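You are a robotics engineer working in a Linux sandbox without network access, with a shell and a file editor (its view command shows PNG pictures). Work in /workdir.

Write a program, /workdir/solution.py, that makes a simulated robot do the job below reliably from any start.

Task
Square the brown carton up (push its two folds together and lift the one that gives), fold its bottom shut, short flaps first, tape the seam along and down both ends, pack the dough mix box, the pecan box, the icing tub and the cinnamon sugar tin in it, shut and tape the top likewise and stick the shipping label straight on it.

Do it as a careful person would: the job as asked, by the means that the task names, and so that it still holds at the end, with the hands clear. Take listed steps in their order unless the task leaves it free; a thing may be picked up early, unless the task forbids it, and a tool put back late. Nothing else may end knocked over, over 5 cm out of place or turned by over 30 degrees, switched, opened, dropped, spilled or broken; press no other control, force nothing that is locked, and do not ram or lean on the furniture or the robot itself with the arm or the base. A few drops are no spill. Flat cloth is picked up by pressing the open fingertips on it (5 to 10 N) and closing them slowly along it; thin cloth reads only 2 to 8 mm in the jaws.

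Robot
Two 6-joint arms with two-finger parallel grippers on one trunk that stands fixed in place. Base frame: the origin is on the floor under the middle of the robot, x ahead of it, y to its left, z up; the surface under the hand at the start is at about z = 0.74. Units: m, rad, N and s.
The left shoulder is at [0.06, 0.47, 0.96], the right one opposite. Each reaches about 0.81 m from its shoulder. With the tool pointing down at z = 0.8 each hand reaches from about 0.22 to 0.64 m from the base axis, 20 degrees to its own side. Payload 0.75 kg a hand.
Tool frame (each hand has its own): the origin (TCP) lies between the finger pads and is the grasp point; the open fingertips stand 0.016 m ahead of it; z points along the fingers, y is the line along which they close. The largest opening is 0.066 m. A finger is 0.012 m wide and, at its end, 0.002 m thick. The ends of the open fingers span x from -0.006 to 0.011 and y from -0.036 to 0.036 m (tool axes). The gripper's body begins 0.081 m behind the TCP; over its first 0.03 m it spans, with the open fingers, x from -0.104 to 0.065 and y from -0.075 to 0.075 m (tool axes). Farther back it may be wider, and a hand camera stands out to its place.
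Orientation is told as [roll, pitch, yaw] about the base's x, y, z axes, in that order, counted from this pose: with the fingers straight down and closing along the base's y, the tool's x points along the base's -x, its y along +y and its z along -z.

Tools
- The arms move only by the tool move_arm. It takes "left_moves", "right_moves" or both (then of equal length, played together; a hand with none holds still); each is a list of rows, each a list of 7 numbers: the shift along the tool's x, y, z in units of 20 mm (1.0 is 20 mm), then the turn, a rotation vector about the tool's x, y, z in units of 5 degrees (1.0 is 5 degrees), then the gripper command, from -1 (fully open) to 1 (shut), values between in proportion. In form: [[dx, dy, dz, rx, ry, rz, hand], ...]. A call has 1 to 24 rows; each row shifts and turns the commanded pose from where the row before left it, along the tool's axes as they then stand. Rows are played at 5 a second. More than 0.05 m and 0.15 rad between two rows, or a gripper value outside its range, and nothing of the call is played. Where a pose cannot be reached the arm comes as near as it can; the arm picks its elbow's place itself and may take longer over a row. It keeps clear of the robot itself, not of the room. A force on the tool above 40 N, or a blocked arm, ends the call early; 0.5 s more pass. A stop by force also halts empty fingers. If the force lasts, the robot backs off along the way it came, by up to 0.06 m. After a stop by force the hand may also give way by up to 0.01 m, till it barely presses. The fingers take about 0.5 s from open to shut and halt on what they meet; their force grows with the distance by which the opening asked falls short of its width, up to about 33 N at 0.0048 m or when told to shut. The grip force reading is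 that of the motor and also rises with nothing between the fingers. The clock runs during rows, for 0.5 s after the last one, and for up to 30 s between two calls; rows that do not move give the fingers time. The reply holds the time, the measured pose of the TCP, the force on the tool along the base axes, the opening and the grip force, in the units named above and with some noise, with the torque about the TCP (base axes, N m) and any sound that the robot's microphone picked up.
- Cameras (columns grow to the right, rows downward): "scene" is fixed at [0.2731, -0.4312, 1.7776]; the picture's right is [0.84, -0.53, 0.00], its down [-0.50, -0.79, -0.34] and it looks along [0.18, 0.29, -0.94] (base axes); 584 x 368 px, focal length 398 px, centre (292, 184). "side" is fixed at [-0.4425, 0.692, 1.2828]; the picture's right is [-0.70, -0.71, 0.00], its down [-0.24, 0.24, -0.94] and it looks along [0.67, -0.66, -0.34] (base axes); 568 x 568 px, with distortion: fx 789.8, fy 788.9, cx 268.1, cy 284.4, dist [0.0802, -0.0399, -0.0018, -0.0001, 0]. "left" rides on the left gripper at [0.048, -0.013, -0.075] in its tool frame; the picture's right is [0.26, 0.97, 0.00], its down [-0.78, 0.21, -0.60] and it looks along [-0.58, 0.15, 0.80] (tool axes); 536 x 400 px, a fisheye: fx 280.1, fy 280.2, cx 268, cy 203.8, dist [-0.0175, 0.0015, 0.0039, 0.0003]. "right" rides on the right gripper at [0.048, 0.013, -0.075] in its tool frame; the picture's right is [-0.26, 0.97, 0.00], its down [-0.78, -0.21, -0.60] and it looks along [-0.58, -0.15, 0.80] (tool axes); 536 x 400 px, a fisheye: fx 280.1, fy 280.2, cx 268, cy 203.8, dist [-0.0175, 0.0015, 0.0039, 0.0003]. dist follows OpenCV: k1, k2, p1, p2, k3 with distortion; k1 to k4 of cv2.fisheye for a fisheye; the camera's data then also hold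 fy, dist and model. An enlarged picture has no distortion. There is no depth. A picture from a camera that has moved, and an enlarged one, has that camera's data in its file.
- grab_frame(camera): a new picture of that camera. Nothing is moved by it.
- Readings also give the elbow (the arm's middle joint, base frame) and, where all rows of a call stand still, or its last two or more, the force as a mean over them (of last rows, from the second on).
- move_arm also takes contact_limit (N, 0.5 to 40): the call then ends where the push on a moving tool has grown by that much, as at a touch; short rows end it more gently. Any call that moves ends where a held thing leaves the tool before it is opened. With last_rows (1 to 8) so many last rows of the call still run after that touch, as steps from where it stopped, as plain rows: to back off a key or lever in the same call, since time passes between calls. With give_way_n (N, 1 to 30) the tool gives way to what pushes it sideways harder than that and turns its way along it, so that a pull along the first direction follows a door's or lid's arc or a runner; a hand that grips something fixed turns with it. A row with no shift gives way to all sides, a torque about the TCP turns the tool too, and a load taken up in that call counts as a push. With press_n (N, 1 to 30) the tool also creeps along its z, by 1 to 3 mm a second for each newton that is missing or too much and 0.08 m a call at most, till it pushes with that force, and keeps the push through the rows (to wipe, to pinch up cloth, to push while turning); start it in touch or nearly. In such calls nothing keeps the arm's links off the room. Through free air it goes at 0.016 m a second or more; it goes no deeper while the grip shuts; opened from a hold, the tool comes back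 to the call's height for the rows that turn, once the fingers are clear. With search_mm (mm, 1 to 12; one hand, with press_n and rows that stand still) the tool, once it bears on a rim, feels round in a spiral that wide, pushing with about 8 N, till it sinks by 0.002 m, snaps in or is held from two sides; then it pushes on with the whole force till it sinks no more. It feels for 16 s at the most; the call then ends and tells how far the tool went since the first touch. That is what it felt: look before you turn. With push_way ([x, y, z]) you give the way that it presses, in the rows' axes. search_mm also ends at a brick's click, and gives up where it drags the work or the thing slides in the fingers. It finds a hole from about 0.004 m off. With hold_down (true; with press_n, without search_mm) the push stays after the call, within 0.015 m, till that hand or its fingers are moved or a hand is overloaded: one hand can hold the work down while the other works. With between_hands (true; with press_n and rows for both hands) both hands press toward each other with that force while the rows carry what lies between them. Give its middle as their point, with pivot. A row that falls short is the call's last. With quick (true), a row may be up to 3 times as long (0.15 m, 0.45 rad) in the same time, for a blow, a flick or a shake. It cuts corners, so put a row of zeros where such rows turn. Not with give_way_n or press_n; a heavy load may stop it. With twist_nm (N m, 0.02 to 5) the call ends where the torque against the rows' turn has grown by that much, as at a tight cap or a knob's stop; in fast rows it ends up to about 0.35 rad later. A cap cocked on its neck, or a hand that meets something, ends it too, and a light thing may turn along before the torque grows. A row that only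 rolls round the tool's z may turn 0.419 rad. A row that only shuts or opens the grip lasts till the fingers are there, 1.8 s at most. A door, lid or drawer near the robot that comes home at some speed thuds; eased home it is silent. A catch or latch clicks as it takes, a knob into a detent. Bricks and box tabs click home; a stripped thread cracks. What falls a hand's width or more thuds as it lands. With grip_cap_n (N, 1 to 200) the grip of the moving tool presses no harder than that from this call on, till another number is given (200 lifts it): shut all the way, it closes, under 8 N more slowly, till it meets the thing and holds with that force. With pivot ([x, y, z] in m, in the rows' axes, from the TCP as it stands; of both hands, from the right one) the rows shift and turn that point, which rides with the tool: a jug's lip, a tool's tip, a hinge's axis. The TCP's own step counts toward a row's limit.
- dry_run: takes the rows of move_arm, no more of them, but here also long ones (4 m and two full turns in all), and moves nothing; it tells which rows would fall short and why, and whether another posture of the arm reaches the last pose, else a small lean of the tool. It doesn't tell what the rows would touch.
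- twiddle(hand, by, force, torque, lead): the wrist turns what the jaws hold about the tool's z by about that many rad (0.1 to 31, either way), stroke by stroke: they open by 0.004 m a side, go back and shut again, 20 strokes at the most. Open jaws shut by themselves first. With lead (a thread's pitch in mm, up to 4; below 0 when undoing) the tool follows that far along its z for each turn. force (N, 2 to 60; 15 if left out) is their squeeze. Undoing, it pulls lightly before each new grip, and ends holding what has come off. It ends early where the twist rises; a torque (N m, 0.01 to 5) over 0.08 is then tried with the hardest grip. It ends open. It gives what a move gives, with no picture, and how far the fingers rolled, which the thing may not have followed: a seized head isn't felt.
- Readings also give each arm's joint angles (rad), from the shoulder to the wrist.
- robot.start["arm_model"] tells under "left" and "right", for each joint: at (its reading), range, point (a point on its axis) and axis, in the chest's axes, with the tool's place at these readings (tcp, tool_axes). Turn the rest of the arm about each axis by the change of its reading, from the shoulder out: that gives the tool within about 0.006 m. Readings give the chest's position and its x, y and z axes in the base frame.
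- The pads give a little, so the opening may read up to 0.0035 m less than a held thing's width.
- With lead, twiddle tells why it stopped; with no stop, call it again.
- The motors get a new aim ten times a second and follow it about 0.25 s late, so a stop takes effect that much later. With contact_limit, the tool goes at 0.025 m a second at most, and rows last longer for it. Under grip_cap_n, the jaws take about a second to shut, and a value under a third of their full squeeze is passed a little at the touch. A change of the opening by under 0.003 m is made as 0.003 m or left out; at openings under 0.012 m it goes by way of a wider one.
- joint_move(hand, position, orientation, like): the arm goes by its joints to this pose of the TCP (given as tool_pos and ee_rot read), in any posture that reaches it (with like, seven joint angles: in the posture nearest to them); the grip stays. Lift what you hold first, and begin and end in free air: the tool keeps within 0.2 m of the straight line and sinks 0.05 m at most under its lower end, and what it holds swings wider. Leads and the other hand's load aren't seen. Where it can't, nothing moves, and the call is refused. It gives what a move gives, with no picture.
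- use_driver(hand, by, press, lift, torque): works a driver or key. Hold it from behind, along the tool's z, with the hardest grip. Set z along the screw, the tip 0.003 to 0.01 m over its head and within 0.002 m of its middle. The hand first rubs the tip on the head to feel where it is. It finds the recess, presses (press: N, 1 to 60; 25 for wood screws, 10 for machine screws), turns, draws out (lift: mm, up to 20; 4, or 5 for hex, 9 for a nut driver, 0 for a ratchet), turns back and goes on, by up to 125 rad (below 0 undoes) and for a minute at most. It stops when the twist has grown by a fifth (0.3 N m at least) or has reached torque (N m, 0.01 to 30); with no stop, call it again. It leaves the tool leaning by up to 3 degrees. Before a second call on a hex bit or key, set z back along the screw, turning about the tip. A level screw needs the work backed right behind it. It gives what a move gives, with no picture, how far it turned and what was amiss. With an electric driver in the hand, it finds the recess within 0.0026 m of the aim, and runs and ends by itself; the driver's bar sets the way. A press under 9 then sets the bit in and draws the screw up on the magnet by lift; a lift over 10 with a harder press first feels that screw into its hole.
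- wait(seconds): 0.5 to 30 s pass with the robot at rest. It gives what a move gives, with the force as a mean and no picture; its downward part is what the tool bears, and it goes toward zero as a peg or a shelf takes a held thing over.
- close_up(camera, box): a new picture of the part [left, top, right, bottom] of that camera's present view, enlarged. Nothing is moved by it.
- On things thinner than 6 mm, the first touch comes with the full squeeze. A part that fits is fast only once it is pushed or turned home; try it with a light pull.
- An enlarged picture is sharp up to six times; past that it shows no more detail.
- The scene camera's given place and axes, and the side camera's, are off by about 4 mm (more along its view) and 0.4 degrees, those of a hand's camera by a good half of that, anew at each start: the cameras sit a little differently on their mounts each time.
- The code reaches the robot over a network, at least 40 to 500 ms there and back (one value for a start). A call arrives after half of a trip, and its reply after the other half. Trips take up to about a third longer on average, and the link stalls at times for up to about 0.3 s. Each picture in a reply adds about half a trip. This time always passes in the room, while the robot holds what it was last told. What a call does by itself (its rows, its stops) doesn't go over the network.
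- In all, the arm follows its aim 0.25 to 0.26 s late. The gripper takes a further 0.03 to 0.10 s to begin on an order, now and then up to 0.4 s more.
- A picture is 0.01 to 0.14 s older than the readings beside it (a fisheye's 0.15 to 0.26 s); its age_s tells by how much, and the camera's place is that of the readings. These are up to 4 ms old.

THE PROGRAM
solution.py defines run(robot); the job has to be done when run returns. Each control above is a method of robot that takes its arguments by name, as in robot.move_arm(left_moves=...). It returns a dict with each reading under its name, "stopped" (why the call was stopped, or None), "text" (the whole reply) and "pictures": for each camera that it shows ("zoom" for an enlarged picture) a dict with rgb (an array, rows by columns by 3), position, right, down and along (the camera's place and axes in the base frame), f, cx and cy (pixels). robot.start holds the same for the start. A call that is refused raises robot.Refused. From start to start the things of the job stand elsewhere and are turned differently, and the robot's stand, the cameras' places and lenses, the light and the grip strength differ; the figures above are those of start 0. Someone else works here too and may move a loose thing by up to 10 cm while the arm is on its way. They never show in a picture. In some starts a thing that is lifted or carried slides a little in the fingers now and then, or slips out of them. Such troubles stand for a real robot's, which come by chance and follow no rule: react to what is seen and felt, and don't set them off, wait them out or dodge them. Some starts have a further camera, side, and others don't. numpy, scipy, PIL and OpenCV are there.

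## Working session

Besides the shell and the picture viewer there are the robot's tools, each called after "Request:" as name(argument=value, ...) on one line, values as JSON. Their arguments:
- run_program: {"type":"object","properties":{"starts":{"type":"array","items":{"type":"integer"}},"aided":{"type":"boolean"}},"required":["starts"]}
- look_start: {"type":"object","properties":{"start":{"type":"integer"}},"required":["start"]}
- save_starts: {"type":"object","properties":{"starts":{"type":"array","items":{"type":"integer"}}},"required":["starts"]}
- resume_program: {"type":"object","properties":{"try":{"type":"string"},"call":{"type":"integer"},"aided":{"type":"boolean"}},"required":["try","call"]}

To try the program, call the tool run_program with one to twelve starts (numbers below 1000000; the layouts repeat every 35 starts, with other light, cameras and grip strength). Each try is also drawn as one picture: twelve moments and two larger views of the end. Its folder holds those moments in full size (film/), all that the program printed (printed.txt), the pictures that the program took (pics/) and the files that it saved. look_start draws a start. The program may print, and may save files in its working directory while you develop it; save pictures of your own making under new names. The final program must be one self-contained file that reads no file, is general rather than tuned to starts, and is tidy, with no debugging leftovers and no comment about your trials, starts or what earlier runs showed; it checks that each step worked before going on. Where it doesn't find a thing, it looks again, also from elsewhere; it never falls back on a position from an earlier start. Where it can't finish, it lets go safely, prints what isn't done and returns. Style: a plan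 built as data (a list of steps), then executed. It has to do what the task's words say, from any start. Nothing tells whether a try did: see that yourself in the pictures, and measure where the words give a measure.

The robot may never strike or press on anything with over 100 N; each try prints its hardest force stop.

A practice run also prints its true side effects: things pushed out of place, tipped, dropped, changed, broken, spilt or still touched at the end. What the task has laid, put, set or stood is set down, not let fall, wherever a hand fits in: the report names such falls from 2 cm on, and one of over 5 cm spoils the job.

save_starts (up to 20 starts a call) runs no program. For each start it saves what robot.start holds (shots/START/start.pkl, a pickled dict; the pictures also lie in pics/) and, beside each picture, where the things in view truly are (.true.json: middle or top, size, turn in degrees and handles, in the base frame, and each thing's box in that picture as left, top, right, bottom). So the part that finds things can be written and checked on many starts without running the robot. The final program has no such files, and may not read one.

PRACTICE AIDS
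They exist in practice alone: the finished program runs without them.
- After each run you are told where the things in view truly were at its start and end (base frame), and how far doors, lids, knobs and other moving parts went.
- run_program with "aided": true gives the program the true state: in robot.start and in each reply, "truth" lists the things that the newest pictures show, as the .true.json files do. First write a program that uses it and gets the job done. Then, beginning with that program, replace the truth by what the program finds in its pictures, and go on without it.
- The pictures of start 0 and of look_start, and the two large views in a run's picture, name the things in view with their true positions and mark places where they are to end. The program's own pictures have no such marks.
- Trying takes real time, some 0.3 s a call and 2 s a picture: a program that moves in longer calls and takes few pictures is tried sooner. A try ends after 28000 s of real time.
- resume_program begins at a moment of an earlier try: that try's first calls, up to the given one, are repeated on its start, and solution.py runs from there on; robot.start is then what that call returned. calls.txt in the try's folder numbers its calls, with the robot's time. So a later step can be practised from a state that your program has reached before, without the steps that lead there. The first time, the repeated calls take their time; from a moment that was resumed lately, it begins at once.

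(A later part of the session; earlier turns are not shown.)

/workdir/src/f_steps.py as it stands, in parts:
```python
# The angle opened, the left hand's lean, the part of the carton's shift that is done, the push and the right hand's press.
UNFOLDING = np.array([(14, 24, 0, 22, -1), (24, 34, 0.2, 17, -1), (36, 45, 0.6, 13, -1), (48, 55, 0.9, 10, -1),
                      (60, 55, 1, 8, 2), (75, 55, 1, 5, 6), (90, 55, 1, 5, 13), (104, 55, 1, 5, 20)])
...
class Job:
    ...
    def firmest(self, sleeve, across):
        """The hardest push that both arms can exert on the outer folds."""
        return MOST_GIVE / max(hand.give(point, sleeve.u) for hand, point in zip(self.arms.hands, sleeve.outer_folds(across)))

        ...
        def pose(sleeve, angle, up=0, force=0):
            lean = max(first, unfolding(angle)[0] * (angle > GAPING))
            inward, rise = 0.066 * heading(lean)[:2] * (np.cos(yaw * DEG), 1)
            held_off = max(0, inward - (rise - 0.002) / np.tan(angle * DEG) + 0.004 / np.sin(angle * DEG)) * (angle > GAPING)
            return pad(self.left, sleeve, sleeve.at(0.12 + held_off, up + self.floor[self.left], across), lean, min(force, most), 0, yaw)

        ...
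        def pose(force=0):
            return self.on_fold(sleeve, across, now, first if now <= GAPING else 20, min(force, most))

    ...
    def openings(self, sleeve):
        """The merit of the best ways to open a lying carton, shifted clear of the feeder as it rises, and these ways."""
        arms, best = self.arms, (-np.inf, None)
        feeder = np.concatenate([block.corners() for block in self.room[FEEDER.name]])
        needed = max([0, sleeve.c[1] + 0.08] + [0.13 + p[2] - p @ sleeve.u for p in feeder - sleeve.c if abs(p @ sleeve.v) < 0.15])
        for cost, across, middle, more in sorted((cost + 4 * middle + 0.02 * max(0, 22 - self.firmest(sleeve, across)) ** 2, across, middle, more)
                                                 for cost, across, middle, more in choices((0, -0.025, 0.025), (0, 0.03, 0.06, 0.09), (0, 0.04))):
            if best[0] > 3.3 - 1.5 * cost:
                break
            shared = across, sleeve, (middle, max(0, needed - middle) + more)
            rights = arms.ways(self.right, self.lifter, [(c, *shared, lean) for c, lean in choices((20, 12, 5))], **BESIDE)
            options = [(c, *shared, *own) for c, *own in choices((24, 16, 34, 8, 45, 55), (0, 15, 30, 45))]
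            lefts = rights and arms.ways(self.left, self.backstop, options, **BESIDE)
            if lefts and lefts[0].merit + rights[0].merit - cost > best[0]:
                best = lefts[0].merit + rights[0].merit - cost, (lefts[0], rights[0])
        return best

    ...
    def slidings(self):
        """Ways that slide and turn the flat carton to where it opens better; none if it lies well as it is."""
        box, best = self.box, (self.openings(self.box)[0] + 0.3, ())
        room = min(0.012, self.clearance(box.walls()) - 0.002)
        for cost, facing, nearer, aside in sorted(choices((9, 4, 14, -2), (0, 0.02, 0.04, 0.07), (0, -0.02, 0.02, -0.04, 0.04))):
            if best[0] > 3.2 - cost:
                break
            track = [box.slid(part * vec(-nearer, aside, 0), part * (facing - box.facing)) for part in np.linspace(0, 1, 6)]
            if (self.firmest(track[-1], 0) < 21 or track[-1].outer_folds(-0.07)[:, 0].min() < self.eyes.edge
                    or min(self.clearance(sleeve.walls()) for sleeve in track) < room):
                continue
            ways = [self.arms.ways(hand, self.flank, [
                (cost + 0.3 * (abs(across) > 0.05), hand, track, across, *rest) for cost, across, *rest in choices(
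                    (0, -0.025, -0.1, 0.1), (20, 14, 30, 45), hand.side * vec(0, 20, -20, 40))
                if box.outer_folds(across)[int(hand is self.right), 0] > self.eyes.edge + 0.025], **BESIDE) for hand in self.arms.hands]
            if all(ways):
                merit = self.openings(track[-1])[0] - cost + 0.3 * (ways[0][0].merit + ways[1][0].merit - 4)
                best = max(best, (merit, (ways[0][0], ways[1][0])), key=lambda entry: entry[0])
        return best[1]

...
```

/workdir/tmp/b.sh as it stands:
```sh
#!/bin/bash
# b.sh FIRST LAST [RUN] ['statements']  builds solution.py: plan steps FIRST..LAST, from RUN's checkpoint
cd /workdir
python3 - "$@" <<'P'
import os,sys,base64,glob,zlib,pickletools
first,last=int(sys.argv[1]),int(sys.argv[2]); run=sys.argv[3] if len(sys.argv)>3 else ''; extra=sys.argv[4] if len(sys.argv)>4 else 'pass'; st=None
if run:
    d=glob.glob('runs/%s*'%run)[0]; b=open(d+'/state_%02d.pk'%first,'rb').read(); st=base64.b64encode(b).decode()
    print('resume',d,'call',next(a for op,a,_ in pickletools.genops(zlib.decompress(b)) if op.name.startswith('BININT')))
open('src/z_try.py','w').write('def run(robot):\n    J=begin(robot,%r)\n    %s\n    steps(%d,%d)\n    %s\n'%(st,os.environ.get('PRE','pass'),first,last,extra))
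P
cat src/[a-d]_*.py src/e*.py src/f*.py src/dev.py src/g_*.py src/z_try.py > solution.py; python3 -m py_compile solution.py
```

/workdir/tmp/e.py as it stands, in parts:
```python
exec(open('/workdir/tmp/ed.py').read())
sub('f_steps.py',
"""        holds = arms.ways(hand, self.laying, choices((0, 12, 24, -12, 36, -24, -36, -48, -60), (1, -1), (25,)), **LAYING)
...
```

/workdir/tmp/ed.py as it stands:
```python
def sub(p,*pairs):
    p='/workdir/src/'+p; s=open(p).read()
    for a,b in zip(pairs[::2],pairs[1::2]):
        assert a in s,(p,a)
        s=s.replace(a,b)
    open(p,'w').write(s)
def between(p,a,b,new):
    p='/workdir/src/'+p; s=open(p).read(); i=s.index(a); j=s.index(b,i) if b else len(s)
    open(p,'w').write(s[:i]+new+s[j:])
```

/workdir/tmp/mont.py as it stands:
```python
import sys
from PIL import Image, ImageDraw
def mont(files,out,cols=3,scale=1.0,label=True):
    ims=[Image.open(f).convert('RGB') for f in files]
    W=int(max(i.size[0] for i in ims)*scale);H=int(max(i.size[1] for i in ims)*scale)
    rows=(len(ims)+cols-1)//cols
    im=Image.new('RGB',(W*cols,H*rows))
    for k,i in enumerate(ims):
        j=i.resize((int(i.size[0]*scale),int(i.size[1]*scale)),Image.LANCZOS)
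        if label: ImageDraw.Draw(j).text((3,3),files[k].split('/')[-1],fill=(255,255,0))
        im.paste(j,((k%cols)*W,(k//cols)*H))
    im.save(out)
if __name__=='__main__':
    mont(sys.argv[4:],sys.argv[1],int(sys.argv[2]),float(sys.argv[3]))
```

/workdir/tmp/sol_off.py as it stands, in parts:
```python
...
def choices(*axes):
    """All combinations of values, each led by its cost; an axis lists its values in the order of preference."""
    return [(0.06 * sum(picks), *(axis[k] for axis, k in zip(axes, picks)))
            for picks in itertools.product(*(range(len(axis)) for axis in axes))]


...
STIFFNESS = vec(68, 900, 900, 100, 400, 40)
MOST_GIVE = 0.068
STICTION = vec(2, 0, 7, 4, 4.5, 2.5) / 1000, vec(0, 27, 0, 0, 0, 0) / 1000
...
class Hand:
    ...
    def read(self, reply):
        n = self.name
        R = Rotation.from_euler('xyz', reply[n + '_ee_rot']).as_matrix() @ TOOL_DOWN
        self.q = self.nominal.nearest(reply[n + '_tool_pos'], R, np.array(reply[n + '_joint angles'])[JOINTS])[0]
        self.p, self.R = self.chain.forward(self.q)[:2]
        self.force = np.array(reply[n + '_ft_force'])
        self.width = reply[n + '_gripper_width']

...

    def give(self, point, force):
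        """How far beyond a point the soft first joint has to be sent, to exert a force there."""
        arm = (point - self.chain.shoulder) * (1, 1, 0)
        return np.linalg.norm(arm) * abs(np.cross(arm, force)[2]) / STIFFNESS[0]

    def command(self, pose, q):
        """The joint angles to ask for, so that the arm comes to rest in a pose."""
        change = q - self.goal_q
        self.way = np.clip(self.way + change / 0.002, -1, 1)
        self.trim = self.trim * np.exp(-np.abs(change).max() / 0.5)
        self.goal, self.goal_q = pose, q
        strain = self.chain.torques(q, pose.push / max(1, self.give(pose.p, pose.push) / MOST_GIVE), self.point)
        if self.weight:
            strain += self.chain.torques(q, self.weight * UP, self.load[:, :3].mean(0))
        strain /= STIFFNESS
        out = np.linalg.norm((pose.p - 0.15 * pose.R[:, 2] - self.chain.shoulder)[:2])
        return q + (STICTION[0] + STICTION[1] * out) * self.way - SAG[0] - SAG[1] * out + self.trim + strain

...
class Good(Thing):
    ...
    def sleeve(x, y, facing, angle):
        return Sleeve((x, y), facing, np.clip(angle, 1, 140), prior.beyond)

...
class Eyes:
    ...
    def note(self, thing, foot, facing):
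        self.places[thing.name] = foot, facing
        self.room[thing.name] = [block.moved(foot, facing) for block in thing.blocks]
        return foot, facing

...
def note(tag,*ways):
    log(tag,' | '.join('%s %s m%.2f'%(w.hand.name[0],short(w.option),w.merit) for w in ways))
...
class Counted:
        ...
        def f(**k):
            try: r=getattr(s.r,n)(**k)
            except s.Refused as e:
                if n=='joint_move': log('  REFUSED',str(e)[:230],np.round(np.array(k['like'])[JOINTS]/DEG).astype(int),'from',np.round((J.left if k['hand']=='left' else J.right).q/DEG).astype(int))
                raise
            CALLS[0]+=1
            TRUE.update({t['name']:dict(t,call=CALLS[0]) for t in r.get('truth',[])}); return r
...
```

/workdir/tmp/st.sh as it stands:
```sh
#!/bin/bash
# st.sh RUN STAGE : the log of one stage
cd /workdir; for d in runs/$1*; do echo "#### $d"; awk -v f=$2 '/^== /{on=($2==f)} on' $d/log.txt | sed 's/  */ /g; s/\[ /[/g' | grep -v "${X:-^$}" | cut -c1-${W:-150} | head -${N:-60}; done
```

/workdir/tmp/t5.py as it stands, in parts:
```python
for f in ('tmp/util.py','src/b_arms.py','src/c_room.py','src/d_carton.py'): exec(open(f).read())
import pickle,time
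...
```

```bash
cd /workdir && python3 - <<'P'
exec(open('/workdir/tmp/ed.py').read())
between('b_arms.py','    def give(self','    def command(self','''    def most(self, point, force):
        """How many times a force can be exerted at a point, before the soft first joint has to be sent too far beyond it."""
        arm = (point - self.chain.shoulder) * (1, 1, 0)
        return STIFFNESS[0] * min(MOST_TWIST, MOST_GIVE / np.linalg.norm(arm)) / max(1e-3, abs(np.cross(arm, force)[2]))

''')
sub('b_arms.py','MOST_GIVE = 0.068','MOST_GIVE, MOST_TWIST = 0.068, 0.114','pose.push / max(1, self.give(pose.p, pose.push) / MOST_GIVE)','pose.push * min(1, self.most(pose.p, pose.push))')
sub('f_steps.py','return MOST_GIVE / max(hand.give(point, sleeve.u) for','return min(hand.most(point, sleeve.u) for',
'(14, 24, 0, 22, -1)','(14, 24, 0, 21, -1)',
'0.02 * max(0, 22 - self.firmest(sleeve, across)) ** 2','0.04 * max(0, 21 - self.firmest(sleeve, across)) ** 2',
"options = [(c, *shared, *own) for c, *own in choices((24, 16, 34, 8, 45, 55), (0, 15, 30, 45))]",
"options = [(c + yaw / 60, *shared, lean, yaw) for c, lean, yaw in choices((24, 34, 16, 45, 8, 55), (0, 15, 30))]",
'choices((9, 4, 14, -2), (0, 0.02, 0.04, 0.07), (0, -0.02, 0.02, -0.04, 0.04))','choices((4, 9, -1), (0.03, 0.06, 0), (0, -0.02, 0.02, -0.04, 0.04))',
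'self.firmest(track[-1], 0) < 21','self.firmest(track[-1], 0) < 18')
P
tmp/b.sh 0 21 && cp solution.py tmp/sol_off.py; cat > tmp/lu.txt <<'E'
J.floor={J.left:0,J.right:0}
m,w=J.openings(J.box); OUT.append("m%.1f F%.0f"%(m,J.firmest(J.box,0)))
ws=J.slidings()
if ws:
    note("",*ws); g=ws[0].option[1][-1]; m,w=J.openings(g); OUT.append("-> m%.1f F%.0f"%(m,J.firmest(g,0))); J.box=g
if w: note("",w[0])
E
(S='range(0,35,2)' SOL=sol_off.py python3 tmp/off.py "$(cat tmp/lu.txt)" > tmp/sweep0.out 2>&1 &  S='range(1,35,2)' SOL=sol_off.py python3 tmp/off.py "$(cat tmp/lu.txt)" > tmp/sweep1.out 2>&1; wait); cat tmp/sweep[01].out | sed 's/S0,0,0,//; s/|9000//; s/,(,(S[-0-9,]*)/ R/' | sort -n | cut -c1-160
```

```text
0 m1.5 F16  (,(S-43,19,9),-0.025,45,40)0.8 R,0,20,-0)2.0 -> m3.5 F20  (-0.025,(0,0.059),45,0)1.6   7s
1 m3.1 F23  (0,(0,0.08),24,0)1.2   0s
2 m2.5 F17  (,(S-36,-0,4),-0.1,30,20)1.4 R,0,20,-0)2.0 -> m3.5 F20  (-0.025,(0,0.028),45,0)1.5   1s
3 m3.2 F19  (-0.025,(0,0.047),24,0)1.5   0s
4 m3.1 F20  (-0.025,(0,0.068),24,0)1.2   0s
5 m0.1 F12  (,(S-54,2,16),-0.1,30,0)1.4 R,0,20,-0)2.0 -> m3.3 F19  (-0.025,(0,0),24,0)1.4   0s
6 m3.3 F22  (0,(0,0.045),24,0)1.3   0s
7 m-0.4 F12  (,(S-52,1,15),-0.1,30,40)1.3 R,0,20,-0)2.0 -> m3.5 F18  (-0.025,(0,0.04),45,0)1.8   1s
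8 m-0.7 F12  (,(S-56,2,18),-0.1,30,40)1.2 R,-0.025,20,-0)1.9 -> m3.6 F21  (0,(0,0),45,0)1.7   0s
9 m3.5 F18  (-0.025,(0,0),45,0)1.8   0s
10 m-inf F9  (,(S-85,16,40),-0.1,30,40)0.4 R,0,20,20)1.9 -> m3.9 F24  (0,(0,0.031),34,0)1.9   2s
11 m2.6 F22  (0,(0.03,0),24,0)0.8   5s
12 m-inf F13  (,(S-88,-17,19),-0.1,20,20)0.6 R,0,20,-0)2.0 -> m3.7 F24  (0,(0,0.04),34,0)1.8   5s
13 m-inf F17  (,(S-17,2,-9),-0.025,30,0)1.8 R,-0.1,20,-0)1.6 -> m3.9 F20  (0,(0,0),34,0)1.9   1s
14 m2.6 F21  (,(S-11,4,-13),-0.025,30,0)1.3 R,-0.025,20,-40)1.7 -> m3.7 F24  (0,(0,0),45,0)1.7   1s
15 m3.0 F21  (-0.025,(0,0.06),45,0)1.1   0s
16 m3.8 F18  (-0.025,(0,0.006),24,0)2.0   0s
17 m3.3 F19  (-0.025,(0,0.02),24,0)1.4   0s
18 m-inf F14  (,(S-73,40,9),-0.1,45,0)0.5 R,0,20,-0)2.0 -> m3.6 F23  (0,(0,0),45,0)1.6   17s
19 m1.5 F14  (,(S-46,0,11),-0.1,30,0)1.4 R,0,20,-0)2.0 -> m3.7 F20  (-0.025,(0,0),34,0)1.8   0s
20 m-inf F20  (,(S-59,0,-1),-0.025,45,0)1.7 R,-0.1,20,-0)1.6 -> m3.6 F23  (-0.025,(0,0.012),24,0)1.7   1s
21 m3.5 F20  (0,(0,0.02),45,0)1.6   0s
22 m2.5 F18  (,(S-34,6,-18),-0.025,45,-20)1.3 R,0,20,-0)2.0 -> m3.7 F22  (0,(0,0),45,0)1.7   1s
23 m-inf F11  (,(S-71,8,29),-0.1,20,40)1.3 R,0,20,-0)2.0 -> m4.0 F23  (0,(0,0),24,0)2.0   2s
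24 m3.4 F23  (0,(0,0.071),24,0)1.4   0s
25 m2.3 F16  (,(S-55,2,17),-0.025,30,40)1.6 R,0,20,-0)2.0 -> m3.4 F25  (0,(0,0.018),24,0)1.4   0s
26 m2.1 F15  (,(S-48,1,12),-0.025,45,0)1.6 R,-0.1,20,-0)1.6 -> m3.5 F20  (0,(0,0.04),24,0)2.0   1s
27 m3.0 F17  (-0.025,(0,0.045),24,0)1.4   0s
28 m1.9 F15  (,(S-51,1,14),-0.1,20,20)1.5 R,0,20,-0)2.0 -> m3.8 F23  (0,(0,0),34,0)1.8   0s
29 m1.4 F14  (,(S-45,-20,10),-0.1,30,20)1.4 R,0,20,-0)2.0 -> m3.6 F20  (-0.025,(0,0),45,0)1.6   1s
30 m2.0 F15  (,(S-39,24,-15),-0.025,45,0)1.2 R,-0.025,20,-0)1.9 -> m3.2 F18  (-0.025,(0,0.04),45,0)1.4   2s
31 m1.6 F16  (,(S-41,5,-13),-0.025,45,0)1.0 R,-0.025,14,20)0.9 -> m3.0 F18  (-0.025,(0,0.049),55,0)1.4   2s
32 m3.8 F24  (0,(0,0),34,0)1.9   0s
33 m3.3 F20  (-0.025,(0,0.03),24,15)1.4   0s
34 m2.8 F18  (-0.025,(0,0),55,0)1.0   1s
```

```bash
cd /workdir && X='^[-0-9]\.' N=45 W=190 tmp/st.sh 128_start128 8; grep -h "seam\|gun back" runs/128_start{115,140,125}/log.txt
```

```text
#### runs/128_start128
== 8 tape the bottom #391
 Carton [0.41 -0.189 53.68 90. 90. 90. 90. ] [0.84 0.04 0.1 ] | BOX359,-260,881/y-36/t90 lw92
 tape gun [0.4213 -0.5791 6.7 ] 0.54 0.09
gun r (0,0,5) m1.94
gun #413 |r e[-3 0 -4] F[3 -3 -3] w21.8 GUN-313,-236,120/t18
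tape l (48,45) m1.97 | r (-4,-15,-70) m1.94
-0.136 -0.038 #431 vuz[11 -126 -40] lag[-4 -10 2] w21.8 *rip BOX358,-260,881/y-36/t90 GUN2,-167,109/t91
-0.136 -0.038 #432 vuz[13 -121 -43] lag[-6 -8 5] w22.1 GUN4,-162,107/t91
-0.136 -0.038 #433 vuz[12 -117 -42] lag[-5 -6 4] w22.4 GUN4,-157,108/t92
-0.136 -0.038 #434 vuz[11 -115 -42] lag[-4 -3 4] w22.4 GUN3,-155,108/t92
-0.136 -0.029 #435 vuz[9 -114 -34] lag[-2 -1 5] w22.4 *rip GUN1,-154,116/t91
-0.136 -0.020 #436 vuz[8 -114 -26] lag[-1 0 6] w22.4 GUN-0,-154,125/t91
-0.136 -0.010 #437 vuz[8 -114 -12] lag[-1 0 2] w22.8 *rip GUN-0,-154,138/t91
-0.136 0.000 #438 vuz[9 -114 -1] lag[-2 0 1] w22.8 BOX358,-259,881/y-36/t90 GUN1,-152,150/t92
-0.132 0.018 #439 vuz[10 -92 16] lag[-3 -18 2] w21.8 *rip BOX358,-260,881/y-36/t90 GUN1,-136,161/t91
-0.120 0.019 #440 vuz[5 -97 14] lag[2 -1 5] w21.8 BOX358,-259,881/y-36/t90 GUN-4,-138,160/t91
-0.120 0.014 #441 vuz[4 -99 13] lag[3 2 1] w21.8 BOX358,-260,881/y-36/t90 GUN-7,-134,161/t91
-0.120 0.014 #442 vuz[4 -100 13] lag[3 2 0] w21.8 
-0.106 0.014 #443 vuz[1 -93 13] lag[6 9 0] w21.8 *rip GUN-9,-121,162/t91
-0.092 0.014 #444 vuz[1 -78 13] lag[6 8 0] w21.8 *rip GUN-9,-102,163/t91
-0.078 0.014 #445 vuz[2 -63 13] lag[5 7 0] w21.8 GUN-9,-83,164/t91
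-0.064 0.014 #446 vuz[3 -48 13] lag[4 6 0] w21.8 *rip GUN-8,-64,164/t91
-0.050 0.014 #447 vuz[4 -33 13] lag[3 5 0] w21.8 *rip BOX358,-259,881/y-36/t90 GUN-7,-45,164/t91
-0.036 0.014 #448 vuz[5 -18 12] lag[2 4 0] w21.8 *rip GUN-6,-26,165/t91
-0.022 0.014 #452 vuz[7 -4 13] lag[0 4 0] w21.8 BOX358,-260,881/y-36/t90 GUN-5,-9,165/t91
-0.008 0.014 #453 vuz[4 13 13] lag[3 1 0] w21.8 *rip GUN-6,12,165/t91
off #479 vuz[5 199 78] lag[2 -1 6] w22.4 *snap GUN-3,266,211/t91
 tape gun [0.4247 -0.5802 6.7 ] 0.51 0.07
 gun back [0.0034 -0.0011 0. ] 8.881784197001252e-16
 Carton [0.414 -0.189 54.64 90. 90. 90. 90. ] [0.91 0.06 0.12] | BOX359,-258,881/y-36/t90 lw92
 seam 99999000000000000000000
UNF #505 the seam is not taped all along @ check_tape:1931
failed #506 |l e[-1 0 0] F[-2 8 -4] w66.0 |r e[-2 0 1] F[1 2 -6] w65.6 
 Carton [0.413 -0.188 54.64 90. 90. 90. 90. ] [0.9 0.06 0.11] | BOX359,-258,881/y-36/t90 lw92
 tape gun [0.4248 -0.5807 6.9 ] 0.53 0.09
gun r (0,0,5) m1.94
UNF #529 row 8 (right hand): the held thing left the tool; the commanded pose is now the measured o @ fetch_gun:1795 take_gun:1784 go:1208 move:1205
failed #530 |l e[0 0 0] F[1 1 -2] w66.0 |r e[0 0 0] F[4 -2 0] w0.0 
 Carton [0.413 -0.188 54.88 90. 90. 90. 90. ] [0.91 0.06 0.12] | BOX359,-258,881/y-36/t90 lw92
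 tape gun [0.4091 -0.5998 7.5 ] 0.60 0.12
 MOVED tape gun [-0.0157 -0.019 0. ]
 tape gun [0.4051 -0.5978 8.8 ] 0.54 0.09
 MOVED tape gun [-0.004 0.002 0. ]
gun r (0,0,5) m1.94
gun #564 |r e[1 1 -3] F[5 -4 -5] w21.8 GUN-339,-230,123/t16 rb90
   gun back [-0.0018  0.0022  0.    ] 0.9000000000000021
   seam 99999999999999999999999
   gun back [0.001  0.0006 0.    ] -0.10000000000000142
   seam 99999999999999999999999
   gun back [ 0.001 -0.004  0.   ] -0.3000000000000007
   seam 99999999999999999999999
   gun back [ 0.0001 -0.004   0.    ] 0.09999999999999964
   seam 99999999999999999999999
   gun back [0.005  0.0009 0.    ] -0.09999999999999964
   seam 99999999999999999999999
   gun back [0.005  0.0005 0.    ] 1.1
   seam 99999999999999999999999
```

```bash
cd /workdir && ls runs/128_start128/pics | awk -F_ '$1>=495 && $1<=510' | tr '\n' ' '; ls runs/128_start128/pics | wc -l; python3 - <<'P'
import glob,re
fs=sorted(glob.glob('/workdir/runs/128_start128/view_*'))
print([f.split('/')[-1] for f in fs][-14:])
P
ls runs/128_start128/pics | tail -30 | tr '\n' ' '
```

```text
224
['view_0313_Sleeve.pk', 'view_0339_Carton.pk', 'view_0339_Sleeve.pk', 'view_0347_Carton.pk', 'view_0363_Carton.pk', 'view_0398_Carton.pk', 'view_0505_Carton.pk', 'view_0518_Carton.pk', 'view_0546_Carton.pk', 'view_0573_Carton.pk', 'view_0670_Carton.pk', 'view_0683_Carton.pk', 'view_0705_Carton.pk', 'view_0800_Carton.pk']
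726_zoom.json 726_zoom.png 731_zoom.json 731_zoom.png 735_left.json 735_left.png 738_right.json 738_right.png 742_right.json 742_right.png 743_zoom.json 743_zoom.png 752_zoom.json 752_zoom.png 757_zoom.json 757_zoom.png 761_left.json 761_left.png 845_right.json 845_right.png 846_zoom.json 846_zoom.png 850_zoom.json 850_zoom.png 856_left.json 856_left.png 859_right.json 859_right.png 860_zoom.json 860_zoom.png 
```

```bash
cd /workdir && python3 tmp/mont.py tmp/a.png 3 1.0 runs/128_start128/pics/{850_zoom,856_left,859_right}.png && python3 -c "
from PIL import Image; print(Image.open('tmp/a.png').size)"
```

```text
(1752, 400)
```

View /workdir/tmp/a.png

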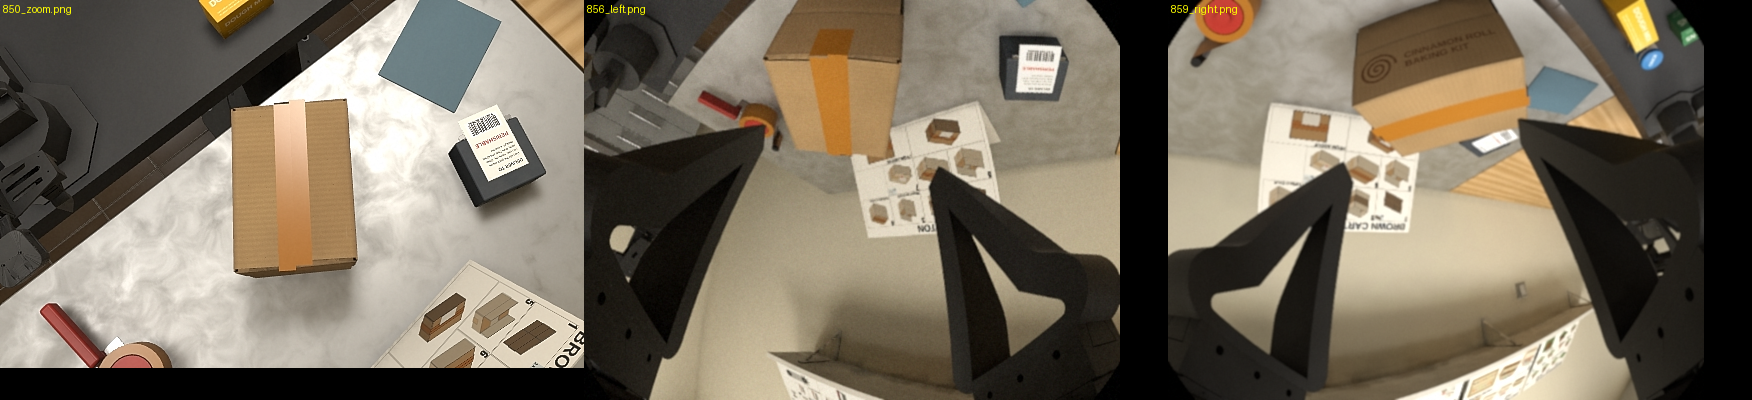

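```bash
cd /workdir && for r in 140 125; do grep -B9 -A12 "^UNF" runs/128_start$r/log.txt | sed 's/  */ /g; s/\[ /[/g' | cut -c1-170; echo; done; grep -B3 -A6 "^UNF #117" runs/128_start145/log.txt | sed 's/  */ /g; s/\[ /[/g' | cut -c1-170
```

```text
 Carton [0.39 -0.181 46.96 0. 3.36 -20.52 -23.56 ] [0.9 0.04 0.15] | BOX457,-118,797/y-43/t90 Ft-21 Kt-24 lw92
approach r (8,12) m1.97 | l (58) m1.98
 Carton [0.39 -0.181 46.96 0. 3.36 -20.52 -22.6 ] [0.7 0.04 0.03] | BOX457,-118,797/y-43/t90 Ft-21 Kt-24 lw92
shorts #805 |l e[1 -1 5] F[-4 9 7] w65.4 |r e[3 -2 3] F[2 -1 8] w66.0 lb90 lt98 rt96
wedged #808 |l e[-1 0 -2] F[4 -13 -8] w65.4 |r e[3 -1 3] F[3 -1 8] w65.7 Fb90 Kb90 lt74 rt108
 Carton [0.39 -0.181 46.96 95. 95. -20.04 -22.6 ] [0.87 0.03 0.17] | BOX457,-118,797/y-43/t90 Ft-21 Kt-24 lw92
S3 l (70,1) m1.71 | r (35,210) m1.97
pinch #824 |l e[-2 0 -2] F[-4 6 3] w2.4 |r e[4 -2 1] F[3 -1 6] w65.4 Ft-20 rt109
bent #826 |l e[7 1 20] F[-7 22 18] w18.9 |r e[12 -16 0] F[2 -9 4] w64.5 BOX451,-123,798/y-35/t90 Ft20 cin40,-66,-69/0 dou-39,-68,-70/0 ici-44,36,-75/0 lt76 pec33,39,-78/0
UNF #831 row 4 (right hand): the force on the tool passed its limit at 44 N (the readings are from @ fold_long:1587 go:1208 move:1205
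failed #832 |l e[0 0 0] F[1 2 0] w6.0 |r e[0 0 0] F[-2 -1 0] w0.0 BOX452,-116,797/y-33/t90 Ft42 Kt-17 cin48,-62,-69/0 dou-32,-67,-70/0 ici-39,37,-75/0 lb90 lt84 lw92 pec3
 Carton [0.398 -0.191 56.96 94.96 94.96 17.04 -16.08 ] [0.85 0.05 0.19] | BOX457,-120,797/y-33/t90 Ft15 Kt-18 lw92
approach r (8,12) m1.97 | l (58) m1.98
 Carton [0.397 -0.192 56.96 94.96 94.96 16.08 -15.12 ] [0.76 0.03 0.08] | BOX457,-120,797/y-33/t90 Ft15 Kt-18 lw92
shorts #863 |l e[1 -1 4] F[-4 11 7] w66.0 |r e[1 0 1] F[2 0 6] w66.0 BOX457,-120,797/y-33/t90 Ft15 Kt-18 cin42,-62,-69/0 dou-39,-53,-70/0 ici-28,51,-75/0 lt99 pec50,41,-7
wedged #866 |l e[-1 -1 -3] F[3 -15 -6] w66.0 |r e[-1 1 2] F[2 0 6] w65.7 Kb90 rb90 rt103
 Carton [0.4 -0.195 55.2 95. 95. 14.48 -16.08 ] [0.76 0.04 0.23] | BOX457,-120,797/y-33/t90 Ft15 Kt-18 lw92
S3 l (70,1) m1.55 | r (35,210) m1.98
pinch #882 |l e[1 0 -1] F[-4 12 5] w2.4 |r e[-1 1 0] F[0 -1 6] w65.7 Ft16 cin46,-57,-69/0 dou-36,-49,-70/0 ici-28,54,-75/0 lt100 pec50,47,-78/0
bent #884 |l e[5 3 6] F[-4 16 14] w3.0 |r e[-1 -1 0] F[-1 -1 5] w65.4 BOX458,-124,798/y-34/t90 Ft54 cin43,-59,-68/1 dou-39,-51,-69/1 ici-29,53,-75/0 pec49,45,-77/0 rt104
near #891 |l e[4 2 0] F[2 -6 0] w2.4 |r e[2 -1 3] F[0 -3 9] w0.0 BOX459,-121,797/y-35/t90 Ft40 Kt88 cin44,-60,-69/0 dou-37,-51,-70/0 ici-25,52,-75/0 lb90 lt90 lw91 pec53,
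released #896 |l e[-1 0 -4] F[2 -13 -8] w30.3 |r e[-3 8 6] F[-6 1 16] w0.0 Ft29 Kt90 rb90

== 17 fold the top #747
 Carton [0.397 -0.18 45.76 -2.56 5.28 -17.16 -25. ] [0.89 0.03 0.09] | BOX451,-121,797/y-44/t90 Ft-21 Kt-25 lw92
approach r (8,12) m1.97 | l (58) m1.98
 Carton [0.396 -0.181 46.48 -2.56 5.28 -18.12 -25. ] [0.68 0.04 0.03] | BOX451,-121,797/y-44/t90 Ft-21 Kt-25 lw92
shorts #770 |l e[0 -1 4] F[-4 8 7] w66.0 |r e[3 -2 4] F[2 -1 8] w66.0 cin30,-53,-69/0 dou-48,-45,-70/0 ici-41,61,-75/0 lb90 lt97 pec32,54,-78/0 rt97
wedged #773 |l e[0 0 -2] F[4 -12 -5] w66.0 |r e[3 -2 2] F[2 0 6] w66.0 Fb90 Kb90 lt55 rt108
 Carton [0.397 -0.18 46.72 95. 95. -17.16 -25. ] [0.86 0.02 0.08] | BOX451,-121,797/y-44/t90 Ft-21 Kt-25 lw92
S3 l (70,1) m1.71 | r (35,210) m1.98
pinch #789 |l e[-2 -1 -1] F[-6 9 5] w2.4 |r e[-1 1 0] F[-1 0 3] w65.9 Ft-18 cin28,-54,-69/0 dou-49,-45,-70/0 ici-40,62,-75/0 lt54 pec34,53,-78/0 rt107
UNF #790 row 22 (left hand): the arm was blocked; the commanded pose is now the measured one @ fold_long:1581 go:1208 move:1205
failed #791 |l e[0 0 0] F[2 -4 0] w14.0 |r e[0 0 0] F[0 -1 0] w62.4 BOX449,-129,798/y-35/t90 Ft7 cin29,-64,-69/0 dou-49,-66,-70/0 ici-55,41,-75/0 lb90 lt55 pec19,42,-78/0
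 Carton [0.402 -0.198 52.96 95. 95. 0.76 -24.04 ] [0.8 0.05 0.13] | BOX452,-133,797/y-37/t90 Kt-25 lw92
approach r (8,12) m1.97 | l (58) m1.98
 Carton [0.402 -0.198 53.92 95. 95. 0.76 -24.04 ] [0.71 0.03 0.07] | BOX452,-133,797/y-37/t90 Kt-25 lw92
shorts #820 |l e[0 -1 4] F[-4 9 6] w65.6 |r e[2 -1 2] F[2 1 5] w66.0 BOX452,-133,797/y-37/t90 dou-46,-47,-70/0 ici-37,60,-75/0 lt97 lw92 pec36,51,-78/0 rt98
wedged #823 |l e[0 1 -2] F[3 -15 -6] w65.6 |r e[0 1 1] F[-3 -1 5] w65.7 Kb90 lt96 rt105
 Carton [0.403 -0.198 53.44 95. 95. 0.76 -24.04 ] [0.75 0.04 0.13] | BOX452,-133,797/y-37/t90 Kt-25 lw92
S3 l (70,1) m1.56 | r (35,210) m1.98
pinch #839 |l e[0 1 -3] F[-4 9 5] w2.4 |r e[0 0 0] F[-1 -1 4] w65.7 cin31,-54,-69/0 dou-47,-46,-70/0 ici-37,61,-75/0
bent #841 |l e[2 2 3] F[-6 18 10] w2.7 |r e[1 -1 0] F[-2 -2 4] w65.5 BOX453,-134,797/y-37/t90 Ft57 cin31,-56,-69/0 ici-38,60,-75/0 lw92 pec35,51,-78/0
near #848 |l e[2 3 -2] F[4 -13 -1] w2.4 |r e[1 -1 3] F[0 -2 9] w0.0 BOX454,-133,797/y-38/t90 Ft40 Kt88 ici-35,59,-75/0 lb90 lt90 lw91 pec39,50,-78/0 rt90
released #853 |l e[-1 1 -4] F[2 -14 -8] w30.4 |r e[-3 7 6] F[-4 -2 19] w0.0 Ft31 Kt90 cin31,-57,-69/0 dou-47,-47,-70/0 rb90

 cal l [-0.2 0.2 0.1 0.5 1. 2. ] r [-0.4 0.1 0.2 1.4 0.4 -1.2] edge 0.275
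== 1 set the dough mix box aside #81
== 2 set the pecan box aside #105
UNF #117 row 5 (left hand): the held thing left the tool; the commanded pose is now the measured on @ relay:1740 pick:1708 go:1208 move:1205
failed #119 |l e[0 0 0] F[-2 0 0] w10.2 BOX501,-125,742/y-102/t0 FEED595,162/y-115
== 3 set the icing tub aside #144
== 4 set the cinnamon sugar tin aside #166
== 5 square the carton #191
 Sleeve [0.498 -0.125 -11.6 1. ] [0.96 0.03 0.17] | BOX501,-125,742/y-102/t0
approach l (,(S-30,1,21),-0.1,20,20) m1.50 | r (,(S-30,1,21),0,20,-0) m1.98
```

```bash
cd /workdir; ls src; wc -l src/[a-h]*.py; cat tmp/b.sh; cat tmp/ed.py; cat tmp/f.sh tmp/st.sh
```

```text
a_geom.py
b_arms.py
c_room.py
d_carton.py
dev.py
e1_lens.py
e2_fit.py
e3_eyes.py
f_steps.py
g_plan.py
h_run.py
z_try.py
   181 src/a_geom.py
   192 src/b_arms.py
   180 src/c_room.py
   101 src/d_carton.py
   177 src/dev.py
   121 src/e1_lens.py
   124 src/e2_fit.py
   206 src/e3_eyes.py
   930 src/f_steps.py
    19 src/g_plan.py
    12 src/h_run.py
  2243 total
#!/bin/bash
# b.sh FIRST LAST [RUN] ['statements']  builds solution.py: plan steps FIRST..LAST, from RUN's checkpoint
cd /workdir
python3 - "$@" <<'P'
import os,sys,base64,glob,zlib,pickletools
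first,last=int(sys.argv[1]),int(sys.argv[2]); run=sys.argv[3] if len(sys.argv)>3 else ''; extra=sys.argv[4] if len(sys.argv)>4 else 'pass'; st=None
if run:
    d=glob.glob('runs/%s*'%run)[0]; b=open(d+'/state_%02d.pk'%first,'rb').read(); st=base64.b64encode(b).decode()
    print('resume',d,'call',next(a for op,a,_ in pickletools.genops(zlib.decompress(b)) if op.name.startswith('BININT')))
open('src/z_try.py','w').write('def run(robot):\n    J=begin(robot,%r)\n    %s\n    steps(%d,%d)\n    %s\n'%(st,os.environ.get('PRE','pass'),first,last,extra))
P
cat src/[a-d]_*.py src/e*.py src/f*.py src/dev.py src/g_*.py src/z_try.py > solution.py; python3 -m py_compile solution.py
def sub(p,*pairs):
    p='/workdir/src/'+p; s=open(p).read()
    for a,b in zip(pairs[::2],pairs[1::2]):
        assert a in s,(p,a)
        s=s.replace(a,b)
    open(p,'w').write(s)
def between(p,a,b,new):
    p='/workdir/src/'+p; s=open(p).read(); i=s.index(a); j=s.index(b,i) if b else len(s)
    open(p,'w').write(s[:i]+new+s[j:])
#!/bin/bash
# f.sh RUN : mishaps with the stage they fell in
cd /workdir; for d in runs/$1_*; do echo "#### $d"; awk '/^== /{s=$0} /UNF|GAVE|MOVED/{if(s!=p)print s; p=s; print}' $d/log.txt | sed 's/  */ /g; s/\[ /[/g' | cut -c1-${W:-170} | head -${N:-12}; grep -A14 Traceback $d/printed.txt | tail -4; done
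#!/bin/bash
# st.sh RUN STAGE : the log of one stage
cd /workdir; for d in runs/$1*; do echo "#### $d"; awk -v f=$2 '/^== /{on=($2==f)} on' $d/log.txt | sed 's/  */ /g; s/\[ /[/g' | grep -v "${X:-^$}" | cut -c1-${W:-150} | head -${N:-60}; done
```

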